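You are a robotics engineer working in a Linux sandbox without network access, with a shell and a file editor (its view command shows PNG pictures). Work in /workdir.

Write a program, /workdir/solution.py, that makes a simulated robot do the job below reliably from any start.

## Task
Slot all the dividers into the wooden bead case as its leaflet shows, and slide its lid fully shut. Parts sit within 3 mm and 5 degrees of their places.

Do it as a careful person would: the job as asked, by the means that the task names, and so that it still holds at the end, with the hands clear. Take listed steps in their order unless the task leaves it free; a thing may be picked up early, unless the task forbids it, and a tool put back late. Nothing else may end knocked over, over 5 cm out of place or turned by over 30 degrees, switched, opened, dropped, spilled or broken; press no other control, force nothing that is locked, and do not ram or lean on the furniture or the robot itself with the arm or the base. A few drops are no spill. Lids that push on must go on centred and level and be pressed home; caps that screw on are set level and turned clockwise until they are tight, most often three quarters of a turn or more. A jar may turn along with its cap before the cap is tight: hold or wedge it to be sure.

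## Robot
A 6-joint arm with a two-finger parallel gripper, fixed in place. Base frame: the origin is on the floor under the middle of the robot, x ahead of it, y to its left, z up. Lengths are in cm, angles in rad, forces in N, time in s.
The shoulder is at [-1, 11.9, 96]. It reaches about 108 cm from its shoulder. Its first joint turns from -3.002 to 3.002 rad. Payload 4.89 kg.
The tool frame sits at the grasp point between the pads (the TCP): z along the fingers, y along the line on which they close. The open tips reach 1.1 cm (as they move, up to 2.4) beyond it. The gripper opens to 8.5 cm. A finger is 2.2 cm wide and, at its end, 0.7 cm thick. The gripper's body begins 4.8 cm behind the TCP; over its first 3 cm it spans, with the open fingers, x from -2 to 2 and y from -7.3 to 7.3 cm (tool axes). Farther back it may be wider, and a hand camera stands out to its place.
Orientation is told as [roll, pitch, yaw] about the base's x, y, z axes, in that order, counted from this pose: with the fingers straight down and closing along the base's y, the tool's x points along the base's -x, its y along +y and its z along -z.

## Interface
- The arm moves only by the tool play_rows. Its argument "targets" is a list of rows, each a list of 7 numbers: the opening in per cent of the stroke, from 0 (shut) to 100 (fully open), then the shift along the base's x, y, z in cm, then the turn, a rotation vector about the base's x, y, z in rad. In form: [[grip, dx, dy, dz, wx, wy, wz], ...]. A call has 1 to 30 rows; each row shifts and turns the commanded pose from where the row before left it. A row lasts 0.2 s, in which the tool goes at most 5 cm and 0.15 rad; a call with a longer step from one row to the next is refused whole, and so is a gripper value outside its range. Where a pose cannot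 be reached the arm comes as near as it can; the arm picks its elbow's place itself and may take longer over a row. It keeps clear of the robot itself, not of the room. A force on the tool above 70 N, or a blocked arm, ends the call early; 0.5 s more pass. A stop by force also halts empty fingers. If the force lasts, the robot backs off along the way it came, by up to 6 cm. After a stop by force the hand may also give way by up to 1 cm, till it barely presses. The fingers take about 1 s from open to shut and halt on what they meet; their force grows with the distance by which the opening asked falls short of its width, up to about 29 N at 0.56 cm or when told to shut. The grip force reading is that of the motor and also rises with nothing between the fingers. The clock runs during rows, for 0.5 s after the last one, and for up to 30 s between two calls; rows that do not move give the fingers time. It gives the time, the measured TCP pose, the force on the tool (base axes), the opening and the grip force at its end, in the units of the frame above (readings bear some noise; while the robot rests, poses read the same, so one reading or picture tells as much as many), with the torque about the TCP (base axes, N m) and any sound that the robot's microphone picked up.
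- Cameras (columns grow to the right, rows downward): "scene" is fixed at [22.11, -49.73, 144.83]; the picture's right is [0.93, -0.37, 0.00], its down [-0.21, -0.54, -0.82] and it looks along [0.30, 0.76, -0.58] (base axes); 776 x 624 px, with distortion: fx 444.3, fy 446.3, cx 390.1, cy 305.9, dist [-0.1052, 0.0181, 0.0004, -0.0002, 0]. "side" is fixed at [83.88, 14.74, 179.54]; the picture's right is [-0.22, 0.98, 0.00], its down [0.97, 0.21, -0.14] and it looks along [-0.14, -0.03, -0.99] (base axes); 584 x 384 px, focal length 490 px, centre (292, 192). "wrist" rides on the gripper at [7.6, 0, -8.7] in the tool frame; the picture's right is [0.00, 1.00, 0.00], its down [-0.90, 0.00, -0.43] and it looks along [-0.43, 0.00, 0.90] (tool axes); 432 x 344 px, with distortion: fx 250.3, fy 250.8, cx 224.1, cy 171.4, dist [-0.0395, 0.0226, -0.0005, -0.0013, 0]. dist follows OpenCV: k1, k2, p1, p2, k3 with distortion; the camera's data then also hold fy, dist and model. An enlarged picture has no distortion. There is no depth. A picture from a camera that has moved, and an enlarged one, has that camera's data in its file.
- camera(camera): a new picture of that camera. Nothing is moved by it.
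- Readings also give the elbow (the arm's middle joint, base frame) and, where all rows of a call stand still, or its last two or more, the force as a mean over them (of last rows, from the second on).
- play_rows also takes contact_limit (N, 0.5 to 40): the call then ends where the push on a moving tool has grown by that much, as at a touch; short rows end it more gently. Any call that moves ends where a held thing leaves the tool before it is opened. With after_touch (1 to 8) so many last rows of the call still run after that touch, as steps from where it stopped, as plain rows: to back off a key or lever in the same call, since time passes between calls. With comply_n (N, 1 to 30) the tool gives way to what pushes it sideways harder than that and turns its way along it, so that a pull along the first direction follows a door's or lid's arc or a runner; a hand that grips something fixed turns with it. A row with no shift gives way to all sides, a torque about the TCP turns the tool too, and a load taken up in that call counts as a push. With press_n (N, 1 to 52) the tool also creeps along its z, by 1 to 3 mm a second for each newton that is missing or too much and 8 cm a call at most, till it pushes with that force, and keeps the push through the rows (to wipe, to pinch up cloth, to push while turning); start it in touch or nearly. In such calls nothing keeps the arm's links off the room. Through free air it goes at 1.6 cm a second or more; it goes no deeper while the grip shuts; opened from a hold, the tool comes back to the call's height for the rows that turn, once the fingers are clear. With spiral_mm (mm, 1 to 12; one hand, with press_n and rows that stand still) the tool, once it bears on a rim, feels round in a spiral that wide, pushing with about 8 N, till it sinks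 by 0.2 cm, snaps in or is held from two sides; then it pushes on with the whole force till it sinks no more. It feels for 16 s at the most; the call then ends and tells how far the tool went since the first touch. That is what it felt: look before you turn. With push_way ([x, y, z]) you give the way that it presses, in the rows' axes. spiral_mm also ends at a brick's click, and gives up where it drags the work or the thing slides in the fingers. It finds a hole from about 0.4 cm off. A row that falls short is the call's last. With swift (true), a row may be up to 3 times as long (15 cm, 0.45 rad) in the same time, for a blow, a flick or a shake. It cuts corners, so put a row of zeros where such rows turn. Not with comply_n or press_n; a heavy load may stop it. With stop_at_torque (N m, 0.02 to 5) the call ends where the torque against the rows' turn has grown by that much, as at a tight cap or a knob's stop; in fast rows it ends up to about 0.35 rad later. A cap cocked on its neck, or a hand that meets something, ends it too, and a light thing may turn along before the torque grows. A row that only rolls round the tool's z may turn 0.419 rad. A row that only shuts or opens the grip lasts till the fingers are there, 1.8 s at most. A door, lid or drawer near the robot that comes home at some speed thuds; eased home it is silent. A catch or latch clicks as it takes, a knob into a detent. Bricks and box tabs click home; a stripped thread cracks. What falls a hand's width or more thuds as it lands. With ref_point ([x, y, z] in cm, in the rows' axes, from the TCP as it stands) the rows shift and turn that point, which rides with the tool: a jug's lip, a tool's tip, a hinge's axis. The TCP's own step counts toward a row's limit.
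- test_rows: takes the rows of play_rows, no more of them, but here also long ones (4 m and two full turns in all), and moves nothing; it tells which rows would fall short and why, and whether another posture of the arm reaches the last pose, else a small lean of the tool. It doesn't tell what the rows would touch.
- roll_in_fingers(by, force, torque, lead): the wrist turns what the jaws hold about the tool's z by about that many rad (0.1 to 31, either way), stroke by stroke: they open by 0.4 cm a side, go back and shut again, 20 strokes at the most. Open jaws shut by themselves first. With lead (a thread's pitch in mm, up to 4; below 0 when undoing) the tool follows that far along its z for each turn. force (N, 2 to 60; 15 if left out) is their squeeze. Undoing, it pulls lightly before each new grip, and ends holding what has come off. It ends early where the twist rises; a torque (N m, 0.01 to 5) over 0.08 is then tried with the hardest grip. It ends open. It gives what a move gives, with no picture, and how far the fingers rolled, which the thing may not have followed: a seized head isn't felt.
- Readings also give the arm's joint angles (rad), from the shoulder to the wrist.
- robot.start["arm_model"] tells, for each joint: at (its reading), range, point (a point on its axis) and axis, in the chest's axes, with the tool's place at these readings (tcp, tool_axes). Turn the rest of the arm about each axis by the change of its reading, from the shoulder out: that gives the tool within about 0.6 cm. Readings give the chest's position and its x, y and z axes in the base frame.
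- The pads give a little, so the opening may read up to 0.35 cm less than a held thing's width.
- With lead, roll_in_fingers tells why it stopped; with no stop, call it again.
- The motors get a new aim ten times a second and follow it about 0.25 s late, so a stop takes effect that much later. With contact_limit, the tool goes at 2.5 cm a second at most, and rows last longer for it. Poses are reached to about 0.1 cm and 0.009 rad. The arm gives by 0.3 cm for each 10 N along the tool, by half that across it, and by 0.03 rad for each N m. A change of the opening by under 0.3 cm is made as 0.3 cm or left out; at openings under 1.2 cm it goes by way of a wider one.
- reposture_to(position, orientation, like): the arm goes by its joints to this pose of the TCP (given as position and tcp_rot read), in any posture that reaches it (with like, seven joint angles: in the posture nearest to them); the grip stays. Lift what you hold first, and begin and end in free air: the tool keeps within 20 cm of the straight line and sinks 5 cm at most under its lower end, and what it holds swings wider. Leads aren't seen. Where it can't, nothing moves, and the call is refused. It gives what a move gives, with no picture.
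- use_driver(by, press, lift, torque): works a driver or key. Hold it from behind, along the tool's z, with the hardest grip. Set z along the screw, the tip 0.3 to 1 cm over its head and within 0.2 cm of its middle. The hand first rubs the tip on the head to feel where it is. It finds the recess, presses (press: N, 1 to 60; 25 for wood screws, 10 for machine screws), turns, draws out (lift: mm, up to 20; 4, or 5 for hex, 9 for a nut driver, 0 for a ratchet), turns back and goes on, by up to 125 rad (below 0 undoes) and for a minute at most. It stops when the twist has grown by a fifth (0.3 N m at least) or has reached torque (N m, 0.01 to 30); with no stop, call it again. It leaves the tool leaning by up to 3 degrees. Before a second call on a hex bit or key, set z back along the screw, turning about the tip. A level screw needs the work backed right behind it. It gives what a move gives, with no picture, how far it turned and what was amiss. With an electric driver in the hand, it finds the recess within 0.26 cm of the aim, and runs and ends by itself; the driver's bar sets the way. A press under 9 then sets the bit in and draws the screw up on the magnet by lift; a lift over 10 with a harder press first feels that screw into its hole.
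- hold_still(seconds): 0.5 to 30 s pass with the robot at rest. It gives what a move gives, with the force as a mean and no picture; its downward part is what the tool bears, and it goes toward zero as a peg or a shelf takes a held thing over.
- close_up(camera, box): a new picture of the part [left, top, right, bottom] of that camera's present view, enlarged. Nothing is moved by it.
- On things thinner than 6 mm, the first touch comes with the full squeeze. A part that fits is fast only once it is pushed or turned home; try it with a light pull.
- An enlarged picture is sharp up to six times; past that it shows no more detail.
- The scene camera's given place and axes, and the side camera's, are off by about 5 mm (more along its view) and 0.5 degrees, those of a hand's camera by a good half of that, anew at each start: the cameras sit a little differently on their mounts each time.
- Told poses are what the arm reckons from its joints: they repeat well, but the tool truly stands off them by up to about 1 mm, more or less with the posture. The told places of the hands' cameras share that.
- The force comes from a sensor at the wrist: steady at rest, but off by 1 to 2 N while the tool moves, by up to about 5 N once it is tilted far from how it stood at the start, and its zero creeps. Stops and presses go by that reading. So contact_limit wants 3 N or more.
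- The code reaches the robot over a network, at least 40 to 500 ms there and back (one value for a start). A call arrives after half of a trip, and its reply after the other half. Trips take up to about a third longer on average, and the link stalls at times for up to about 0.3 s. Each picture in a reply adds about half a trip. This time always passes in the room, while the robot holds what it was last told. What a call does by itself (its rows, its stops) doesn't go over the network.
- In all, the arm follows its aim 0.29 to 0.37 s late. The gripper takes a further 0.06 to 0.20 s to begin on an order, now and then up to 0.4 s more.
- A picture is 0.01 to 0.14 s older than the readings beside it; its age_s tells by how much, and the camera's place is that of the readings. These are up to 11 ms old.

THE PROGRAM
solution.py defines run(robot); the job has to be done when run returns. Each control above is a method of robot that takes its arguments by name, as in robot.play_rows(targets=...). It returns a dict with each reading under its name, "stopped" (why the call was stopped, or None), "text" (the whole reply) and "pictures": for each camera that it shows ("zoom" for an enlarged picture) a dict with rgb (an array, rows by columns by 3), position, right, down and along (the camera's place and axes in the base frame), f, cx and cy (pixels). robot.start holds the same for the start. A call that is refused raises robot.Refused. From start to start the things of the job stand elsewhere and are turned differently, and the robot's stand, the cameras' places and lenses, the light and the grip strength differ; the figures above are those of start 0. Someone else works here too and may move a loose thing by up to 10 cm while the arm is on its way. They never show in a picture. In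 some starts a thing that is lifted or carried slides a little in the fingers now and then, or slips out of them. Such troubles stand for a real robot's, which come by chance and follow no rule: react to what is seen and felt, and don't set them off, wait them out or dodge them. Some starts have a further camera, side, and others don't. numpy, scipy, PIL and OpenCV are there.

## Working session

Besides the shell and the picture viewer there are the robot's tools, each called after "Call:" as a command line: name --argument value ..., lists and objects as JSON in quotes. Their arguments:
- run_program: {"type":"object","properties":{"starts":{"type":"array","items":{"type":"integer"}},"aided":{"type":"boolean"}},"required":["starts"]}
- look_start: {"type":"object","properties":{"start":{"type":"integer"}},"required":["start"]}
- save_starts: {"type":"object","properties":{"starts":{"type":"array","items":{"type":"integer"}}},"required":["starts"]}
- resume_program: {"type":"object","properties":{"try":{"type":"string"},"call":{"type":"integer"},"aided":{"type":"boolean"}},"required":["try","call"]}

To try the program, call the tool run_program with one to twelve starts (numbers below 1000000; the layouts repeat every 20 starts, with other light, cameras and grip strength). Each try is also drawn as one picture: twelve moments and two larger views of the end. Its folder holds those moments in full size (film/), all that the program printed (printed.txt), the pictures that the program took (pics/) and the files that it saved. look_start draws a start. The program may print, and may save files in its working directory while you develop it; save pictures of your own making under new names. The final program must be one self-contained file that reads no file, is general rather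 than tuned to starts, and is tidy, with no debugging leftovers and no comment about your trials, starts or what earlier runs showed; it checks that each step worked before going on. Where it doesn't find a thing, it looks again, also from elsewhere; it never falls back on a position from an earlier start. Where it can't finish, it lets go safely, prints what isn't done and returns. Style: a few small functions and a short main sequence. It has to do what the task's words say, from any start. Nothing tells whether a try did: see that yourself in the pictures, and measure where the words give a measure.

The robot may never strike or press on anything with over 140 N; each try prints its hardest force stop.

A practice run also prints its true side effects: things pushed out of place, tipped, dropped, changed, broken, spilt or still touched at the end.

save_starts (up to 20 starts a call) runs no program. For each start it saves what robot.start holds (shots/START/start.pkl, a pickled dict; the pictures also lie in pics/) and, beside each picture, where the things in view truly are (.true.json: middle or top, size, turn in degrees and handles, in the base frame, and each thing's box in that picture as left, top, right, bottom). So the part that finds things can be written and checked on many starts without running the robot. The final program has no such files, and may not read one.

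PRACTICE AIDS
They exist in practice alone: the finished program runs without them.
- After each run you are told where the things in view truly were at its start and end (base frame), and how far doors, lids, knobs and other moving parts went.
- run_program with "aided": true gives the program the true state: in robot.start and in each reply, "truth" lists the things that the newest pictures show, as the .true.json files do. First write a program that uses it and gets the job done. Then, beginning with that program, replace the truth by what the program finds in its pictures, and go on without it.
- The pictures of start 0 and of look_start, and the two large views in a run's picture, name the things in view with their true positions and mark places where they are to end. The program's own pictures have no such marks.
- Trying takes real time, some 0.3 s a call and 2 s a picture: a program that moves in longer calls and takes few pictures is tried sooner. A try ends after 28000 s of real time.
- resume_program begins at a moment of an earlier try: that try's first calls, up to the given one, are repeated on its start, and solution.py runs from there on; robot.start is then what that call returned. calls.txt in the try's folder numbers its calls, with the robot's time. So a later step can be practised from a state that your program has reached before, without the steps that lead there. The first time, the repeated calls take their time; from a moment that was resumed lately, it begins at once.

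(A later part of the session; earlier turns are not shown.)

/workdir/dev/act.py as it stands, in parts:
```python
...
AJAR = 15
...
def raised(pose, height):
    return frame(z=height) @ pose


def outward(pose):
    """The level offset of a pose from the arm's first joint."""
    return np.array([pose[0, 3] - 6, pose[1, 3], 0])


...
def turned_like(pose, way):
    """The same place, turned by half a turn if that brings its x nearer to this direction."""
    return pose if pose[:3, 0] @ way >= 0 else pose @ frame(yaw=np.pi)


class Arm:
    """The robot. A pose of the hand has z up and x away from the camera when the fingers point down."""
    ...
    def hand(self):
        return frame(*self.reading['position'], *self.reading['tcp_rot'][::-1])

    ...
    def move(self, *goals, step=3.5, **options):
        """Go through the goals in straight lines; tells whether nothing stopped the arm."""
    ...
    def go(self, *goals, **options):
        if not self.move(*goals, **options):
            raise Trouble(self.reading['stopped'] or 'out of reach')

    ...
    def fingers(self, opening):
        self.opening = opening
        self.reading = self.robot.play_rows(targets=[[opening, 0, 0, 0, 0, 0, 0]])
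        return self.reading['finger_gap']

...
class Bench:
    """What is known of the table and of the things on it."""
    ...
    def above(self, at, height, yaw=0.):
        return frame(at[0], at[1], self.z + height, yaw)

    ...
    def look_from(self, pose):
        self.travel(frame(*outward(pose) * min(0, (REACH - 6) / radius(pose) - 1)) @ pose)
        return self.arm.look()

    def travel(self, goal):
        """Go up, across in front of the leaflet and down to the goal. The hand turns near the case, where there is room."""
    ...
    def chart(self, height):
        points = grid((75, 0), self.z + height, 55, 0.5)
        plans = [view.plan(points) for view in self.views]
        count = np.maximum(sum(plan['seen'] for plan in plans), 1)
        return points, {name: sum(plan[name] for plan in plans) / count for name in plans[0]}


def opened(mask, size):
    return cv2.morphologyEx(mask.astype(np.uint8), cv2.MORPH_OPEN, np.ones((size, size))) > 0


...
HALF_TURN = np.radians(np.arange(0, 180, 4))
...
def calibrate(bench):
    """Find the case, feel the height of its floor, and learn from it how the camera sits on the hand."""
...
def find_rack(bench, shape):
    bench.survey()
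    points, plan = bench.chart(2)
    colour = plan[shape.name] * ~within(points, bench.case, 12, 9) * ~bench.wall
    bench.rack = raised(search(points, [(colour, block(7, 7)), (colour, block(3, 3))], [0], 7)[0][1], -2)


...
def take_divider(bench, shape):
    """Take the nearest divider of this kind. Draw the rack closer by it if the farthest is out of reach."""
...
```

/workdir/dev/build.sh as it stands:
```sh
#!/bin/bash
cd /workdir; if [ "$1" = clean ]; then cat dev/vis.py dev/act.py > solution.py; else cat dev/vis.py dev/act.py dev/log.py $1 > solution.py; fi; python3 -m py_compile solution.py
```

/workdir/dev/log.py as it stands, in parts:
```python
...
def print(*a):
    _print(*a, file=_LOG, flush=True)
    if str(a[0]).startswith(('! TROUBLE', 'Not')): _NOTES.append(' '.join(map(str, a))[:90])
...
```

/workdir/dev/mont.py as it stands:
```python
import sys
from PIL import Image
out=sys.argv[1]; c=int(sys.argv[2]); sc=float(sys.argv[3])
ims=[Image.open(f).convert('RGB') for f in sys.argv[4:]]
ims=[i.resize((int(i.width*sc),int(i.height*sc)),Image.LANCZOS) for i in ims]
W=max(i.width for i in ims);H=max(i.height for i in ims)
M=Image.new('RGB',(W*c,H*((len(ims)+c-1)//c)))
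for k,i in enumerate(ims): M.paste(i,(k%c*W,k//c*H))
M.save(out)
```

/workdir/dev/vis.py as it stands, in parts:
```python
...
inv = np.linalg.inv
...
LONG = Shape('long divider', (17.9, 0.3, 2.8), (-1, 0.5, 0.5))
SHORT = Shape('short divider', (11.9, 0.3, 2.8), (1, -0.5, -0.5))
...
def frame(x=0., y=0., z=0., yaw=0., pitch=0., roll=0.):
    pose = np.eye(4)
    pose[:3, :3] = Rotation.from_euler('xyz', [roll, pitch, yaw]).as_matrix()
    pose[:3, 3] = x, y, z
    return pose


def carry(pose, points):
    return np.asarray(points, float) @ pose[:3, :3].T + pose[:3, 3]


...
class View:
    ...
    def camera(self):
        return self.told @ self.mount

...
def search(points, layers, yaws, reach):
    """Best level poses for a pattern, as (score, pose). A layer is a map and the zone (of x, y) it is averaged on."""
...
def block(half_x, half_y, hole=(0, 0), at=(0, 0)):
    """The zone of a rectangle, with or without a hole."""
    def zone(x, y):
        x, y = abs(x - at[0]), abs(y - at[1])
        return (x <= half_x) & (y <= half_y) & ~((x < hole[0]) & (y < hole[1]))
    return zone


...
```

Call:
resume_program --try "013_start46" --call 61 --aided true

```text
start 46: the program ran to its end; ended at 154 s after 18 calls; force stops 0; side effects: none; picture: runs/014_start46/film.png
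truly, at the start (base frame, cm): wooden bead case middle [78.1, -10.2, 76.1], turned 160.0 degrees; long divider middle [76.2, 21.5, 76.0], turned -114.0 degrees; long divider middle [84.4, 17.8, 76.0], turned -114.0 degrees; short divider middle [70.8, 24.0, 76.0], turned -114.0 degrees; short divider middle [73.5, 22.8, 76.0], turned -114.0 degrees; short divider middle [79.0, 20.3, 76.0], turned -114.0 degrees; short divider middle [81.7, 19.0, 76.0], turned -114.0 degrees; short divider middle [87.2, 16.6, 76.0], turned -114.0 degrees; sliding lid middle [77.6, -36.5, 74.9], turned 102.0 degrees
truly, at the end (base frame, cm): wooden bead case middle [78.1, -10.2, 76.1], turned 160.0 degrees; long divider middle [79.0, -9.9, 77.9], turned 75.0 degrees; long divider middle [84.5, 17.8, 76.0], turned -114.0 degrees; short divider middle [70.9, 24.0, 76.0], turned -114.0 degrees; short divider middle [73.6, 22.7, 76.0], turned -114.0 degrees; short divider middle [79.0, 20.2, 76.0], turned -114.0 degrees; short divider middle [81.8, 19.0, 76.0], turned -114.0 degrees; short divider middle [87.2, 16.5, 76.0], turned -114.0 degrees; sliding lid middle [77.6, -36.5, 74.9], turned 102.0 degrees; case leaflet middle [102.0, -8.5, 88.9], turned -92.0 degrees; divider rack middle [79.0, 20.2, 74.8], turned -114.0 degrees; sample stand middle [92.1, -45.5, 82.3], turned -70.0 degrees
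level tilt 180 in hand [-0.09 -0.1  -0.14] gap 2.75 roll 1.564
open tilt 179 in hand [-0.08 -0.35 -0.03] gap 3.23 roll 1.572
 tilt 178 in hand [-0.09 -0.32  0.01] gap 3.23 roll 1.531
 tilt 142 in hand [-0.1  -0.48 -0.83] gap 3.23 roll 1.49
 tilt 90 in hand [ -0.26 -18.91  -3.26] gap 3.23 roll 1.449
 tilt 90 in hand [ -0.4  -18.77  -4.12] gap 3.23 roll 1.41
 tilt 90 in hand [ -0.3  -18.55  -4.88] gap 3.23 roll 1.368
 tilt 90 in hand [ -0.23 -18.23  -6.07] gap 3.23 roll 1.3
shut tilt 90 in hand [ -0.23 -18.22  -6.12] gap 0.0 roll 1.297
FINISHED
0 troubles
```

```bash
cd /workdir; cat > dev/x3.py <<'E'

def _flat(arm, tag=''):
    r = arm.robot.camera(camera='wrist')
    ts = [t for t in r['truth'] if 'divider' in t['name']]
    if not ts: _print(tag, 'TRUTH none'); return None
    t = min(ts, key=lambda t: np.linalg.norm(np.array(t['centre']) - arm.hand[:3, 3]))
    _print(tag, 'tilt', t['tilt'], 'in hand', carry(inv(arm.hand), t['centre']).round(2), 'gap', arm.reading['finger_gap'], 'roll', arm.reading['tcp_rot'][0], arm.reading['joint angles'][4])
def _run(robot):
    arm = Arm(robot); arm.opening = 0
    up = frame(78, -10, 98, -1.707)
    arm.go(raised(arm.aim, 10), up, up @ frame(roll=1.78))
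    _flat(arm, 'level')
    arm.fingers(38)
    _flat(arm, 'open')
    arm.reading = robot.hold_still(seconds=1)
    _flat(arm, 'open')
    arm.fingers(0)
    _flat(arm, 'shut')
    arm.go(up)
    _flat(arm, 'down')
E
dev/build.sh dev/x3.py
```

```text
(no output)
```

Call:
resume_program --try "013_start46" --call 49 --aided true

```text
start 46: the program ran to its end; ended at 128 s after 10 calls; force stops 0; side effects: bc long1 is still touched; picture: runs/015_start46/film.png
truly, at the start (base frame, cm): wooden bead case middle [78.1, -10.2, 76.1], turned 160.0 degrees; long divider middle [76.2, 21.5, 76.0], turned -114.0 degrees; long divider middle [84.4, 17.8, 76.0], turned -114.0 degrees; short divider middle [70.8, 24.0, 76.0], turned -114.0 degrees; short divider middle [73.5, 22.8, 76.0], turned -114.0 degrees; short divider middle [79.0, 20.3, 76.0], turned -114.0 degrees; short divider middle [81.7, 19.0, 76.0], turned -114.0 degrees; short divider middle [87.2, 16.6, 76.0], turned -114.0 degrees; sliding lid middle [77.6, -36.5, 74.9], turned 102.0 degrees
truly, at the end (base frame, cm): wooden bead case middle [78.1, -10.2, 76.1], turned 160.0 degrees; long divider middle [78.0, -10.0, 97.8], turned 82.0 degrees; long divider middle [84.5, 17.8, 76.0], turned -114.0 degrees; short divider middle [70.9, 24.0, 76.0], turned -114.0 degrees; short divider middle [73.6, 22.7, 76.0], turned -114.0 degrees; short divider middle [79.0, 20.2, 76.0], turned -114.0 degrees; short divider middle [81.8, 19.0, 76.0], turned -114.0 degrees; short divider middle [87.2, 16.5, 76.0], turned -114.0 degrees; sliding lid middle [77.6, -36.5, 74.9], turned 102.0 degrees; case leaflet middle [102.0, -8.5, 88.9], turned -92.0 degrees; divider rack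 middle [79.0, 20.2, 74.8], turned -114.0 degrees; sample stand middle [92.1, -45.5, 82.3], turned -70.0 degrees
level tilt 168 in hand [-0.02 -0.1  -2.22] gap 2.82 roll 1.778 4.561
open tilt 78 in hand [-0.05 -1.55 -0.02] gap 3.2 roll 1.777 4.559
open tilt 78 in hand [-0.05 -1.55 -0.02] gap 3.2 roll 1.777 4.559
shut tilt 78 in hand [-0.01 -0.11 -0.02] gap 0.29 roll 1.777 4.559
down tilt 180 in hand [-0.01 -0.04 -0.2 ] gap 0.29 roll 0.002 1.812
FINISHED
0 troubles
```

```bash
cd /workdir; python3 - <<'E'
import numpy as np
def j5(r,z,roll):
    rr=np.sqrt((r-24.2*np.sin(roll))**2-13.4**2); zz=z-96+24.2*np.cos(roll)
    az=np.arctan2(13.4,rr)
    th=np.arctan2(np.sin(roll)*np.cos(az),np.cos(roll))
    rr-=10*np.cos(th); zz-=10*np.sin(th)
    d=np.hypot(rr,zz)
    el=np.pi-np.arccos((42.5**2+39.2**2-d*d)/(2*42.5*39.2))
    j2=np.pi/2-np.arctan2(zz,rr)-np.arccos((42.5**2+d*d-39.2**2)/(2*42.5*d))
    return j2+el+th, zz+96
print(j5(np.hypot(72,10),98,1.78), j5(56.6,100,1.665))
for roll in (1.72,1.78,1.85):
  for z in (96,98,102):
    print(roll,z,[ (r,round(j5(r,z,roll)[0],2)) for r in (60,63,66,70,75,80)], round(j5(70,z,roll)[1],1))
E
python3 - <<'E'
import json,glob,re
E
```

```text
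(np.float64(4.561981973764351), np.float64(83.20914678285172)) (np.float64(4.77695273624219), np.float64(87.77698419499336))
1.72 96 [(60, np.float64(4.84)), (63, np.float64(4.76)), (66, np.float64(4.69)), (70, np.float64(4.59)), (75, np.float64(4.48)), (80, np.float64(4.36))] 82.5
1.72 98 [(60, np.float64(4.8)), (63, np.float64(4.72)), (66, np.float64(4.65)), (70, np.float64(4.56)), (75, np.float64(4.45)), (80, np.float64(4.34))] 84.5
1.72 102 [(60, np.float64(4.71)), (63, np.float64(4.64)), (66, np.float64(4.58)), (70, np.float64(4.49)), (75, np.float64(4.38)), (80, np.float64(4.28))] 88.5
1.78 96 [(60, np.float64(4.91)), (63, np.float64(4.83)), (66, np.float64(4.75)), (70, np.float64(4.65)), (75, np.float64(4.54)), (80, np.float64(4.42))] 81.2
1.78 98 [(60, np.float64(4.87)), (63, np.float64(4.79)), (66, np.float64(4.72)), (70, np.float64(4.62)), (75, np.float64(4.51)), (80, np.float64(4.4))] 83.2
1.78 102 [(60, np.float64(4.79)), (63, np.float64(4.71)), (66, np.float64(4.65)), (70, np.float64(4.56)), (75, np.float64(4.45)), (80, np.float64(4.34))] 87.2
1.85 96 [(60, np.float64(4.98)), (63, np.float64(4.9)), (66, np.float64(4.82)), (70, np.float64(4.72)), (75, np.float64(4.6)), (80, np.float64(4.48))] 79.8
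1.85 98 [(60, np.float64(4.94)), (63, np.float64(4.86)), (66, np.float64(4.79)), (70, np.float64(4.69)), (75, np.float64(4.58)), (80, np.float64(4.46))] 81.8
1.85 102 [(60, np.float64(4.87)), (63, np.float64(4.79)), (66, np.float64(4.72)), (70, np.float64(4.63)), (75, np.float64(4.52)), (80, np.float64(4.41))] 85.8
```

```bash
cd /workdir; cat > dev/x2.py <<'E'

def _flat(bench, shape, near):
    r = bench.arm.robot.camera(camera='wrist')
    ts = [t for t in r['truth'] if t['name'] == shape.name]
    if not ts: print('TRUTH none'); return None
    t = min(ts, key=lambda t: np.linalg.norm(np.array(t['centre']) - near))
    print('TRUTH', t['centre'], t['yaw'], t['tilt'], 'in hand', carry(inv(bench.arm.hand), t['centre']).round(2), 'gap', bench.arm.reading['finger_gap'])
    return t
def _run(robot):
    bench = Bench(Arm(robot)); arm = bench.arm
    calibrate(bench); find_rack(bench, LONG)
    points, plan = bench.chart(0)
    score, spot = search(points, [(opened(plan['table'] > 0.5, 2) * (points[..., 0] < bench.back - 8) * (abs(points[..., 1] - 5) < 30), block(11, 4))], HALF_TURN[::3], 13)[0]
    spot = turned_like(spot, (1, 0, 0))
    for shape, tilts in ((SHORT, (1.78, -1.78, 1.72, -1.72, 1.75, -1.75, 1.82)), (LONG, (1.78, -1.78, 1.72, -1.72))):
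        held = take_divider(bench, shape)
        for n, tilt in enumerate(tilts):
            side = np.sign(tilt)
            bench.travel(raised(spot, 6))
            arm.go(raised(spot, 3.4) @ frame(roll=0.3) @ frame(-held[0, 3]))
            arm.fingers(60)
            bench.look_from(raised(spot @ frame(2), 22))
            t = _flat(bench, shape, spot[:3, 3])
            grip = turned_like(bench.above(t['centre'], 0, np.radians(t['yaw'])), (1, 0, 0)) @ frame((0, 0.3, -0.3)[n % 3])
            arm.opening = 45
            bench.travel(raised(grip, 4))
            arm.move(raised(grip, 1.5), step=0.2, contact_limit=3)
            arm.fingers(0)
            arm.go(raised(arm.aim, 2), step=0.5)
            up = bench.above((min(bench.back - 4, 80), bench.case[1, 3]), 26)
            up = up @ frame(yaw=np.arctan2(*outward(up)[1::-1]) - side * np.pi / 2)
            bench.travel(up)
            arm.go(up @ frame(roll=tilt))
            print('TRY', shape.name, tilt, arm.reading['joint angles'][4])
            _flat(bench, shape, arm.hand[:3, 3])
            arm.fingers(38)
            _flat(bench, shape, arm.hand[:3, 3])
            arm.fingers(0)
            arm.go(up)
            _flat(bench, shape, arm.hand[:3, 3])
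            if arm.reading['finger_gap'] < 0.15: return
            held = frame(0, 0, -3)
        bench.travel(raised(bench.case, 4))
        arm.fingers(30)
        arm.go(raised(arm.aim, 8))
        arm.opening = AJAR
E
dev/build.sh dev/x2.py
```

```text
(no output)
```

Call:
run_program --starts '[46,51,55]' --aided true

```text
start 46: the program ran to its end; ended at 383 s after 173 calls; force stops 0; side effects: bc short2 is still touched; picture: runs/016_start46/film.png
truly, at the start (base frame, cm): wooden bead case middle [78.1, -10.2, 76.1], turned 160.0 degrees; long divider middle [76.2, 21.5, 76.0], turned -114.0 degrees; long divider middle [84.4, 17.8, 76.0], turned -114.0 degrees; short divider middle [70.8, 24.0, 76.0], turned -114.0 degrees; short divider middle [73.5, 22.8, 76.0], turned -114.0 degrees; short divider middle [79.0, 20.3, 76.0], turned -114.0 degrees; short divider middle [81.7, 19.0, 76.0], turned -114.0 degrees; short divider middle [87.2, 16.6, 76.0], turned -114.0 degrees; sliding lid middle [77.6, -36.5, 74.9], turned 102.0 degrees
truly, at the end (base frame, cm): wooden bead case middle [78.1, -10.2, 76.1], turned 160.0 degrees; long divider middle [76.2, 21.5, 76.0], turned -114.0 degrees; long divider middle [84.4, 17.8, 76.0], turned -114.0 degrees; short divider middle [70.8, 24.0, 76.0], turned -114.0 degrees; short divider middle [76.9, -10.2, 84.6], turned 156.0 degrees; short divider middle [79.0, 20.3, 76.0], turned -114.0 degrees; short divider middle [81.7, 19.0, 76.0], turned -114.0 degrees; short divider middle [87.2, 16.6, 76.0], turned -114.0 degrees; sliding lid middle [77.6, -36.5, 74.9], turned 102.0 degrees; case leaflet middle [102.0, -8.5, 88.9], turned -92.0 degrees; divider rack middle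 [79.0, 20.3, 74.8], turned -114.0 degrees; sample stand middle [92.1, -45.5, 82.3], turned -70.0 degrees
ENDED out of reach
0 troubles

start 51: the program ran to its end; ended at 189 s after 70 calls; force stops 0; side effects: none; picture: runs/016_start51/film.png
truly, at the start (base frame, cm): wooden bead case middle [79.7, 13.4, 76.1], turned -83.0 degrees; long divider middle [73.6, 39.7, 76.0], turned -93.0 degrees; long divider middle [82.6, 39.2, 76.0], turned -93.0 degrees; short divider middle [67.6, 40.1, 76.0], turned -93.0 degrees; short divider middle [70.6, 39.9, 76.0], turned -93.0 degrees; short divider middle [76.6, 39.6, 76.0], turned -93.0 degrees; short divider middle [79.6, 39.4, 76.0], turned -93.0 degrees; short divider middle [85.6, 39.0, 76.0], turned -93.0 degrees; sliding lid middle [68.6, -14.0, 74.9], turned 116.0 degrees
truly, at the end (base frame, cm): wooden bead case middle [79.7, 13.4, 76.1], turned -83.0 degrees; long divider middle [73.6, 39.7, 76.0], turned -93.0 degrees; long divider middle [82.6, 39.2, 76.0], turned -93.0 degrees; short divider middle [79.6, 14.5, 74.5], turned -84.0 degrees; short divider middle [70.6, 39.9, 76.0], turned -93.0 degrees; short divider middle [76.6, 39.6, 76.0], turned -93.0 degrees; short divider middle [79.6, 39.4, 76.0], turned -93.0 degrees; short divider middle [85.6, 39.0, 76.0], turned -93.0 degrees; sliding lid middle [68.7, -14.1, 74.9], turned 116.0 degrees; case leaflet middle [97.9, 17.3, 88.9], turned -92.0 degrees; divider rack middle [76.6, 39.6, 74.8], turned -93.0 degrees
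ENDED stopped in row 26: the held thing left the tool; the commanded pose is now the measured one
0 troubles

start 55: the program ran to its end; ended at 622 s after 267 calls; force stops 0; side effects: none; picture: runs/016_start55/film.png
truly, at the start (base frame, cm): wooden bead case middle [61.7, 9.2, 76.1], turned -158.0 degrees; long divider middle [71.5, 34.2, 76.0], turned -91.0 degrees; long divider middle [80.5, 34.1, 76.0], turned -91.0 degrees; short divider middle [65.5, 34.3, 76.0], turned -91.0 degrees; short divider middle [68.5, 34.3, 76.0], turned -91.0 degrees; short divider middle [74.5, 34.2, 76.0], turned -91.0 degrees; short divider middle [77.5, 34.1, 76.0], turned -91.0 degrees; short divider middle [83.5, 34.0, 76.0], turned -91.0 degrees; sliding lid middle [62.8, -12.1, 74.9], turned 12.0 degrees; case leaflet middle [83.0, 1.0, 88.9], turned -83.0 degrees; divider rack middle [74.5, 34.2, 74.8], turned -91.0 degrees
truly, at the end (base frame, cm): wooden bead case middle [61.7, 9.2, 76.1], turned -158.0 degrees; long divider middle [61.8, 9.2, 79.1], turned -159.0 degrees; long divider middle [80.6, 34.0, 76.0], turned -91.0 degrees; short divider middle [62.2, 8.0, 74.5], turned -159.0 degrees; short divider middle [68.6, 34.3, 76.0], turned -91.0 degrees; short divider middle [74.6, 34.1, 76.0], turned -91.0 degrees; short divider middle [77.6, 34.1, 76.0], turned -91.0 degrees; short divider middle [83.6, 34.0, 76.0], turned -91.0 degrees; sliding lid middle [63.9, -12.5, 74.9], turned 12.0 degrees; case leaflet middle [83.0, 1.0, 88.9], turned -83.0 degrees; divider rack middle [74.6, 34.1, 74.8], turned -91.0 degrees; sample stand middle [77.1, -30.5, 82.3], turned -70.0 degrees
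FINISHED
0 troubles
```

```bash
cd /workdir; for s in 46 51 55; do echo == $s; grep -A20 "^TRY" runs/016_start$s/log.txt | grep -E "^(TRY|TRUTH)" | grep -v -E " -2[0-9]\.[0-9]* ?\] gap" | sed 's/TRUTH \[[^]]*\] [-0-9.]*//' | awk '/^TRY/{printf "\n"} {printf "%s |", $0}' | sed 's/in hand//g; s/  */ /g'; tail -2 runs/016_start$s/log.txt | cut -c1-200; done
```

```text
== 46

TRY short divider 1.78 4.487 | 168 [ 0.04 -0.06 -2.24] gap 2.82 | 77 [ 0.07 -1.58 0.06] gap 3.23 | 180 [ 0.02 0.03 -0.1 ] gap 0.29 |
TRY short divider -1.78 4.496 | 78 [-0.43 0.13 -1. ] gap 0.29 | 77 [-0.37 1.51 -0.96] gap 3.2 | 180 [-0.47 -0.04 -1.12] gap 0.29 |
TRY short divider 1.72 4.423 | 82 [ 0.39 -0.12 -1.02] gap 0.29 | 81 [ 0.34 -1.59 -0.96] gap 3.2 | 180 [ 0.35 -0.05 -1.19] gap 0.29 |
TRY short divider -1.72 4.419 | 82 [-0.11 0.12 -0.98] gap 0.29 | 81 [-0.06 1.49 -0.94] gap 3.2 | 180 [-0.06 -0.02 -1.06] gap 0.29 |
TRY short divider 1.75 4.459 | 12 [-0.3 -0.1 -2.28] gap 2.82 | 101 [-0.31 -1.59 -0.65] gap 3.23 | 0 [-0.32 0.04 -0.86] gap 0.29 |
TRY short divider -1.75 4.451 | 10 [ 0.15 0.09 -2.23] gap 2.82 | 101 [ 0.17 1.58 -0.51] gap 3.23 | 0 [ 0.21 -0.03 -0.63] gap 0.29 |
TRY short divider 1.82 4.529 | 166 [ 0.06 -0.12 -2.29] gap 2.82 | 75 [ 0.12 -1.61 0.22] gap 3.23 | 179 [ 0.12 -0.03 0.02] gap 0.29 |  173 t382.6 n16 [77.01, -10.18, 84.61] [0.005, 0.009, 2.731] F [0.1, 0.0, -0.2] T [0.0, 0.02, 0.02] gap 0.29  out of reach, approached as far as the arm can: row 12 (row 12: joint 6 at its end (1 is 
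ENDED out of reach
== 51

TRY short divider 1.78 4.482 | 168 [-0.02 -0.09 -2.27] gap 2.79 | 77 [-0.03 -1.45 -0.26] gap 3.19 | 179 [-0.01 -0.03 -0.34] gap 0.29 |  70 t188.5 n26 [79.93, 13.45, 99.95] [0.0, 0.0, 1.749] F [-0.3, 0.1, -0.1] T [0.01, -0.05, 0.0] gap 0.0 stopped in row 26: the held thing left the tool; the commanded pose is heard: thud
ENDED stopped in row 26: the held thing left the tool; the commanded pose is now the measured one
== 55

TRY short divider 1.78 4.672 | 168 [-0.14 0.04 -2.3 ] gap 2.81 | 77 [-0.15 -1.46 -0.39] gap 3.19 | 180 [-0.11 0.01 -0.46] gap 0.27 |
TRY short divider -1.78 4.671 | 168 [-0.43 -0.04 -2.26] gap 2.81 | 77 [-0.38 1.41 -0.06] gap 3.19 | 180 [-0.42 -0.03 -0.11] gap 0.27 |
TRY short divider 1.72 4.608 | 9 [ 0.35 -0. -2.29] gap 2.81 | 100 [ 0.29 -1.44 -0.5 ] gap 3.19 | 0 [ 0.33 0.02 -0.48] gap 0.27 |
TRY short divider -1.72 4.597 | 8 [-0.04 0.03 -2.2 ] gap 2.81 | 99 [-0.03 1.45 -0.48] gap 3.19 | 1 [-0.08 0.04 -0.65] gap 0.27 |
TRY short divider 1.75 4.634 | 170 [-0.38 0.05 -2.27] gap 2.81 | 79 [-0.34 -1.49 -0.22] gap 3.19 | 180 [-0.36 0.07 -0.27] gap 0.27 |
TRY short divider -1.75 4.636 | 170 [ 0.31 -0.04 -2.21] gap 2.81 | 79 [ 0.35 1.47 -0.17] gap 3.19 | 180 [ 0.35 0.04 -0.24] gap 0.27 |
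TRY short divider 1.82 4.709 | 14 [ 0.01 0.05 -2.23] gap 2.81 | 105 [ 0.02 -1.42 -0.37] gap 3.19 | 0 [-0.02 -0.01 -0.52] gap 0.27 |
TRY long divider 1.78 4.672 | 168 [-0.01 0.03 -2.25] gap 2.81 | 77 [-0.04 -1.47 -0.24] gap 3.23 | 180 [-0. -0.01 -0.4 ] gap 0.27 |
TRY long divider -1.78 4.671 | 168 [-0.24 -0.07 -2.31] gap 2.81 | 77 [-0.2 1.48 -0. ] gap 3.23 | 180 [-0.21 0.01 -0.06] gap 0.27 |
TRY long divider 1.72 4.597 | 9 [ 0.32 0.03 -2.24] gap 2.81 | 99 [ 0.31 -1.45 -0.55] gap 3.23 | 0 [ 0.3 0.03 -0.6 ] gap 0.27 |
TRY long divider -1.72 4.597 | 8 [-0.06 -0.04 -2.23] gap 2.81 | 99 [-0.07 1.48 -0.54] gap 3.23 | 0 [-0.05 -0.01 -0.61] gap 0.27 |  267 t621.7 n3 [61.74, 9.18, 85.99] [0.0, 0.007, -2.767] F [-0.3, -0.5, -0.4] T [0.09, -0.08, -0.01] gap 2.58 
FINISHED
```

```bash
cd /workdir; for d in runs/010* runs/011*; do echo $d $(grep -E "^DEPTH|left the tool" $d/log.txt | sed 's/.*left the tool.*/OUT/; s/DEPTH //'); done; tail -12 runs/016_start51/log.txt | cut -c1-170; grep -B3 "left the tool" runs/011_start{44,48,53}/log.txt | cut -c1-220 | grep -v TROUBLE
```

```text
runs/010_start37 -2.92 -2.81 -3.29 -2.89 -3.0 -4.02 -3.34
runs/010_start40 -3.22 -2.91
runs/010_start41 -2.77 -2.88 -2.88 -2.91 -2.81 -2.91 -2.83
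runs/010_start43 -2.96 -2.91
runs/010_start44 -2.96 -2.91 -2.99 -2.91 -2.92 -2.96 -2.88
runs/010_start46 -2.98 -2.95
runs/011_start40 -2.92
runs/011_start43 -2.9 -2.9 -2.96 -2.89 -2.89 -2.91 -2.92 -2.66
runs/011_start44 -3.35 -2.93 -2.94 -3.34 OUT OUT OUT OUT
runs/011_start45 -2.9 -3.0 -2.93 -2.88 -2.98 -2.96 -3.02 -2.64
runs/011_start47 -3.01 -2.95
runs/011_start48 -2.98 -2.96 -2.95 OUT OUT OUT OUT
runs/011_start50 -2.98 -2.93 -3.0 -3.4 -2.95 -2.95 -2.84 -2.63
runs/011_start53 -3.06 -3.0 -2.97 -3.03 OUT OUT OUT OUT
  61 t165.9 n3 [64.94, -12.95, 77.4] [0.304, 0.002, 1.259] F [-0.1, 0.4, 0.4] T [-0.04, -0.03, 0.04] gap 0.29 
  62 t168.1 n1 [64.97, -12.96, 77.42] [0.302, 0.004, 1.259] F [-0.1, 0.5, 0.4] T [-0.05, -0.04, 0.04] gap 5.08 
  63 t171.3 n10 [65.61, -11.02, 96.02] [0.0, 0.002, 1.257] F [-0.3, 0.1, 0.1] T [0.01, -0.04, 0.0] gap 5.08 
  64 camera  CASE [79.7, 13.4] -83.0 0
  65 camera  CASE [79.7, 13.4] -83.0 0
TRUTH [65.3, -12.9, 74.4] -108.0 90 in hand [ -1.84  -0.29 -21.62] gap 5.08
  66 t175.3 n7 [65.33, -12.52, 78.01] [0.004, 0.002, 1.256] F [0.0, -0.2, 0.3] T [0.04, -0.02, 0.01] gap 3.81 
  67 t178.3 n13 [65.38, -12.56, 76.58] [0.002, 0.002, 1.256] F [-0.1, 0.0, 1.0] T [0.02, -0.02, 0.01] gap 3.81 stopped in row 10: the force on the tool changed by as much
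  68 t180.2 n1 [65.4, -12.55, 76.69] [0.002, 0.002, 1.256] F [0.3, 0.1, 3.0] T [0.03, 0.03, 0.0] gap 2.79 
  69 t182.3 n5 [65.37, -12.56, 78.53] [0.002, 0.002, 1.256] F [0.3, 0.3, -0.4] T [-0.03, 0.05, 0.01] gap 2.79 
  70 t188.5 n26 [79.93, 13.45, 99.95] [0.0, 0.0, 1.749] F [-0.3, 0.1, -0.1] T [0.01, -0.05, 0.0] gap 0.0 stopped in row 26: the held thing left the tool; the commanded po
ENDED stopped in row 26: the held thing left the tool; the commanded pose is now the measured one
runs/011_start44/log.txt-  162 t335.7 n5 [76.32, 27.55, 79.51] [-0.004, 0.0, -1.768] F [0.3, -0.4, -0.3] T [0.05, 0.04, -0.01] gap 0.29 
runs/011_start44/log.txt-< take_divider [0.36, 0.0, -2.93] [0.0, 0.0, 0.0]
runs/011_start44/log.txt-> slot_in short divider
runs/011_start44/log.txt:  163 t337.4 n23 [75.98, 23.84, 84.43] [-0.004, 0.002, -1.768] F [-0.4, 0.2, 0.4] T [-0.04, -0.06, -0.02] gap 0.0 stopped in row 5: the held thing left the tool; the commanded pose is 
--
runs/011_start44/log.txt-  169 camera  CASE [74.7, 4.0] -124.0 0
runs/011_start44/log.txt-  170 t348.4 n8 [47.97, -19.94, 112.98] [0.0, -0.302, 0.0] F [0.7, 0.3, 0.0] T [-0.03, 0.06, -0.03] gap 0.0 
runs/011_start44/log.txt-  171 camera  CASE [74.7, 4.0] -124.0 0
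runs/011_start44/log.txt:ENDED stopped in row 5: the held thing left the tool; the commanded pose is now the measured one
--
runs/011_start48/log.txt-  134 t279.9 n5 [54.7, 19.51, 79.53] [0.003, 0.0, 1.355] F [-0.3, -0.7, -0.3] T [0.08, -0.06, 0.01] gap 0.28 
runs/011_start48/log.txt-< take_divider [0.44, 0.0, -2.99] [0.0, 0.0, 0.0]
runs/011_start48/log.txt-> slot_in short divider
runs/011_start48/log.txt:  135 t282.5 n16 [54.64, 2.19, 84.45] [0.002, -0.003, 1.361] F [-0.1, -0.5, 0.7] T [0.05, -0.04, 0.01] gap 0.0 stopped in row 9: the held thing left the tool; the commanded pose is 
--
runs/011_start48/log.txt-  141 camera  CASE [60.2, -4.8] -11.0 0
runs/011_start48/log.txt-  142 t293.8 n8 [48.01, 29.96, 112.97] [-0.002, -0.299, -0.001] F [-0.9, 0.7, 0.6] T [-0.11, -0.14, -0.01] gap 0.0 
runs/011_start48/log.txt-  143 camera  CASE [60.2, -4.8] -11.0 0
runs/011_start48/log.txt:ENDED stopped in row 9: the held thing left the tool; the commanded pose is now the measured one
--
runs/011_start53/log.txt-  160 t317.1 n5 [69.03, 34.57, 79.5] [-0.002, 0.002, -1.115] F [0.1, -0.6, -0.7] T [0.1, 0.04, -0.02] gap 0.27 
runs/011_start53/log.txt-< take_divider [0.43, 0.0, -2.94] [0.0, 0.0, 0.0]
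runs/011_start53/log.txt-> slot_in short divider
runs/011_start53/log.txt:  161 t319.5 n30 [51.08, 34.16, 84.44] [0.002, 0.0, -1.115] F [-0.2, 0.2, -0.5] T [-0.01, -0.01, -0.01] gap 0.0 stopped in row 9: the held thing left the tool; the commanded pose is 
--
runs/011_start53/log.txt-  167 camera  CASE [60.2, 9.3] 99.0 0
runs/011_start53/log.txt-  168 t329.0 n8 [48.04, -19.9, 112.92] [0.003, -0.298, 0.0] F [0.9, -0.1, -0.5] T [0.01, 0.08, -0.02] gap 0.0 
runs/011_start53/log.txt-  169 camera  CASE [60.2, 9.3] 99.0 0
runs/011_start53/log.txt:ENDED stopped in row 9: the held thing left the tool; the commanded pose is now the measured one
```

```bash
cd /workdir; sed -n '/> slide_lid/,$p' runs/011_start45/log.txt | cut -c1-175 | sed 's/T \[.*\] gap/gap/'; f=$(ls runs/011_start45/pics/*wrist.png | tail -7); python3 dev/mont.py /tmp/a.png 3 1.15 $(echo $f | cut -d' ' -f2-6) $(ls runs/011_start50/pics/*wrist.png | tail -1)
```

```text
> slide_lid
  253 t573.5 n18 [75.91, -1.16, 91.06] [0.0, -0.003, -1.71] F [0.1, 0.6, -1.1] gap 1.41 
  254 camera  CASE [69.6, 0.0] 82.0 0
    fit case [69.54, 0.1, 73.87] [81.8, 0.0, 0.0] d [0.02, 0.01, 0.0] [0.1, 0.0, 0.0] share 0.72 n [48, 66, 0] err 0.329
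  255 t575.6 n3 [74.99, -0.0, 82.93] [0.0, -0.004, -1.459] F [-0.4, 0.8, -0.1] gap 1.41 
  256 t578.1 n8 [75.01, 0.03, 81.01] [-0.002, -0.004, -1.457] F [1.0, 0.7, 1.0] gap 1.41 stopped in row 8: the force on the tool changed by as much as was
DEPTH -2.64
  257 camera  CASE [69.6, 0.0] 82.0 0
    fit lid [74.99, 0.18, 78.37] [96.5, 0.0, 0.0] d [-0.03, 0.0, 0.0] [0.0, 0.0, 0.0] share 1.00 n [0, 6, 12] err 0.331
  258 t580.6 n5 [85.62, -2.45, 83.25] [0.03, -0.005, -1.716] F [-0.6, 0.1, -0.9] gap 1.41 
  259 camera  CASE [69.6, 0.0] 82.0 0
  260 t583.1 n3 [85.62, -2.45, 80.92] [0.03, -0.005, -1.714] F [0.0, 0.6, -0.3] gap 1.41 
  261 t584.3 n1 [85.62, -2.45, 80.92] [0.03, -0.005, -1.714] F [0.2, 0.6, -0.2] gap 1.41 
  262 t585.5 n1 [85.7, -2.41, 80.88] [0.03, -0.005, -1.714] F [0.1, 0.5, -0.8] gap 1.41 
  263 t586.8 n1 [85.72, -2.4, 80.93] [0.03, -0.005, -1.714] F [-0.2, 0.9, -0.5] gap 1.41 
  264 t588.6 n4 [85.64, -2.45, 80.38] [0.028, -0.005, -1.714] F [0.0, 1.2, -1.1] gap 1.41 
  265 t591.2 n8 [84.13, -2.21, 80.37] [0.028, -0.005, -1.716] F [1.1, 0.5, -0.5] gap 1.41 
  266 t593.3 n5 [83.2, -2.07, 80.08] [0.002, -0.003, -1.714] F [0.7, 0.8, 0.0] gap 1.41 
  267 camera  CASE [69.6, 0.0] 82.0 0
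  268 t596.0 n6 [80.25, -1.65, 80.11] [0.004, -0.004, -1.712] F [0.5, 0.6, 0.9] gap 1.41 
  269 camera  CASE [69.6, 0.0] 82.0 0
  270 t598.6 n1 [80.25, -1.66, 80.12] [0.004, -0.003, -1.714] F [0.2, 0.4, 1.0] gap 1.92 
  271 t603.5 n19 [73.06, -0.68, 80.08] [0.005, -0.003, -1.714] F [1.5, -0.3, 0.5] gap 1.95 
  272 t604.7 n1 [73.28, -0.73, 80.06] [0.004, -0.003, -1.714] F [-0.1, 0.8, 0.4] gap 1.92 
  273 t606.7 n5 [73.28, -0.73, 84.03] [0.004, -0.003, -1.714] F [0.0, 0.6, -1.1] gap 1.92 
> find_case
  274 t612.5 n24 [69.46, 0.04, 95.66] [0.004, 0.0, -0.002] F [0.4, 0.5, 0.3] gap 1.92 
  275 camera  CASE [69.2, 0.1] 82.0 0
    fit case [69.17, 0.17, 73.87] [81.7, 0.0, 0.0] d [0.01, 0.37, 0.0] [-0.1, 0.0, 0.0] share 0.99 n [80, 98, 32] err 0.037
  276 camera  CASE [69.2, 0.1] 82.0 0
    fit lid [73.33, -0.47, 77.52] [81.6, 0.0, 0.0] d [-0.03, 0.09, 0.0] [-0.1, 0.0, 0.0] share 0.98 n [38, 12, 11] err 0.249
LEFT [-0.1  -4.24  3.57] [-0.03 -4.21  3.65]
FINISHED
```

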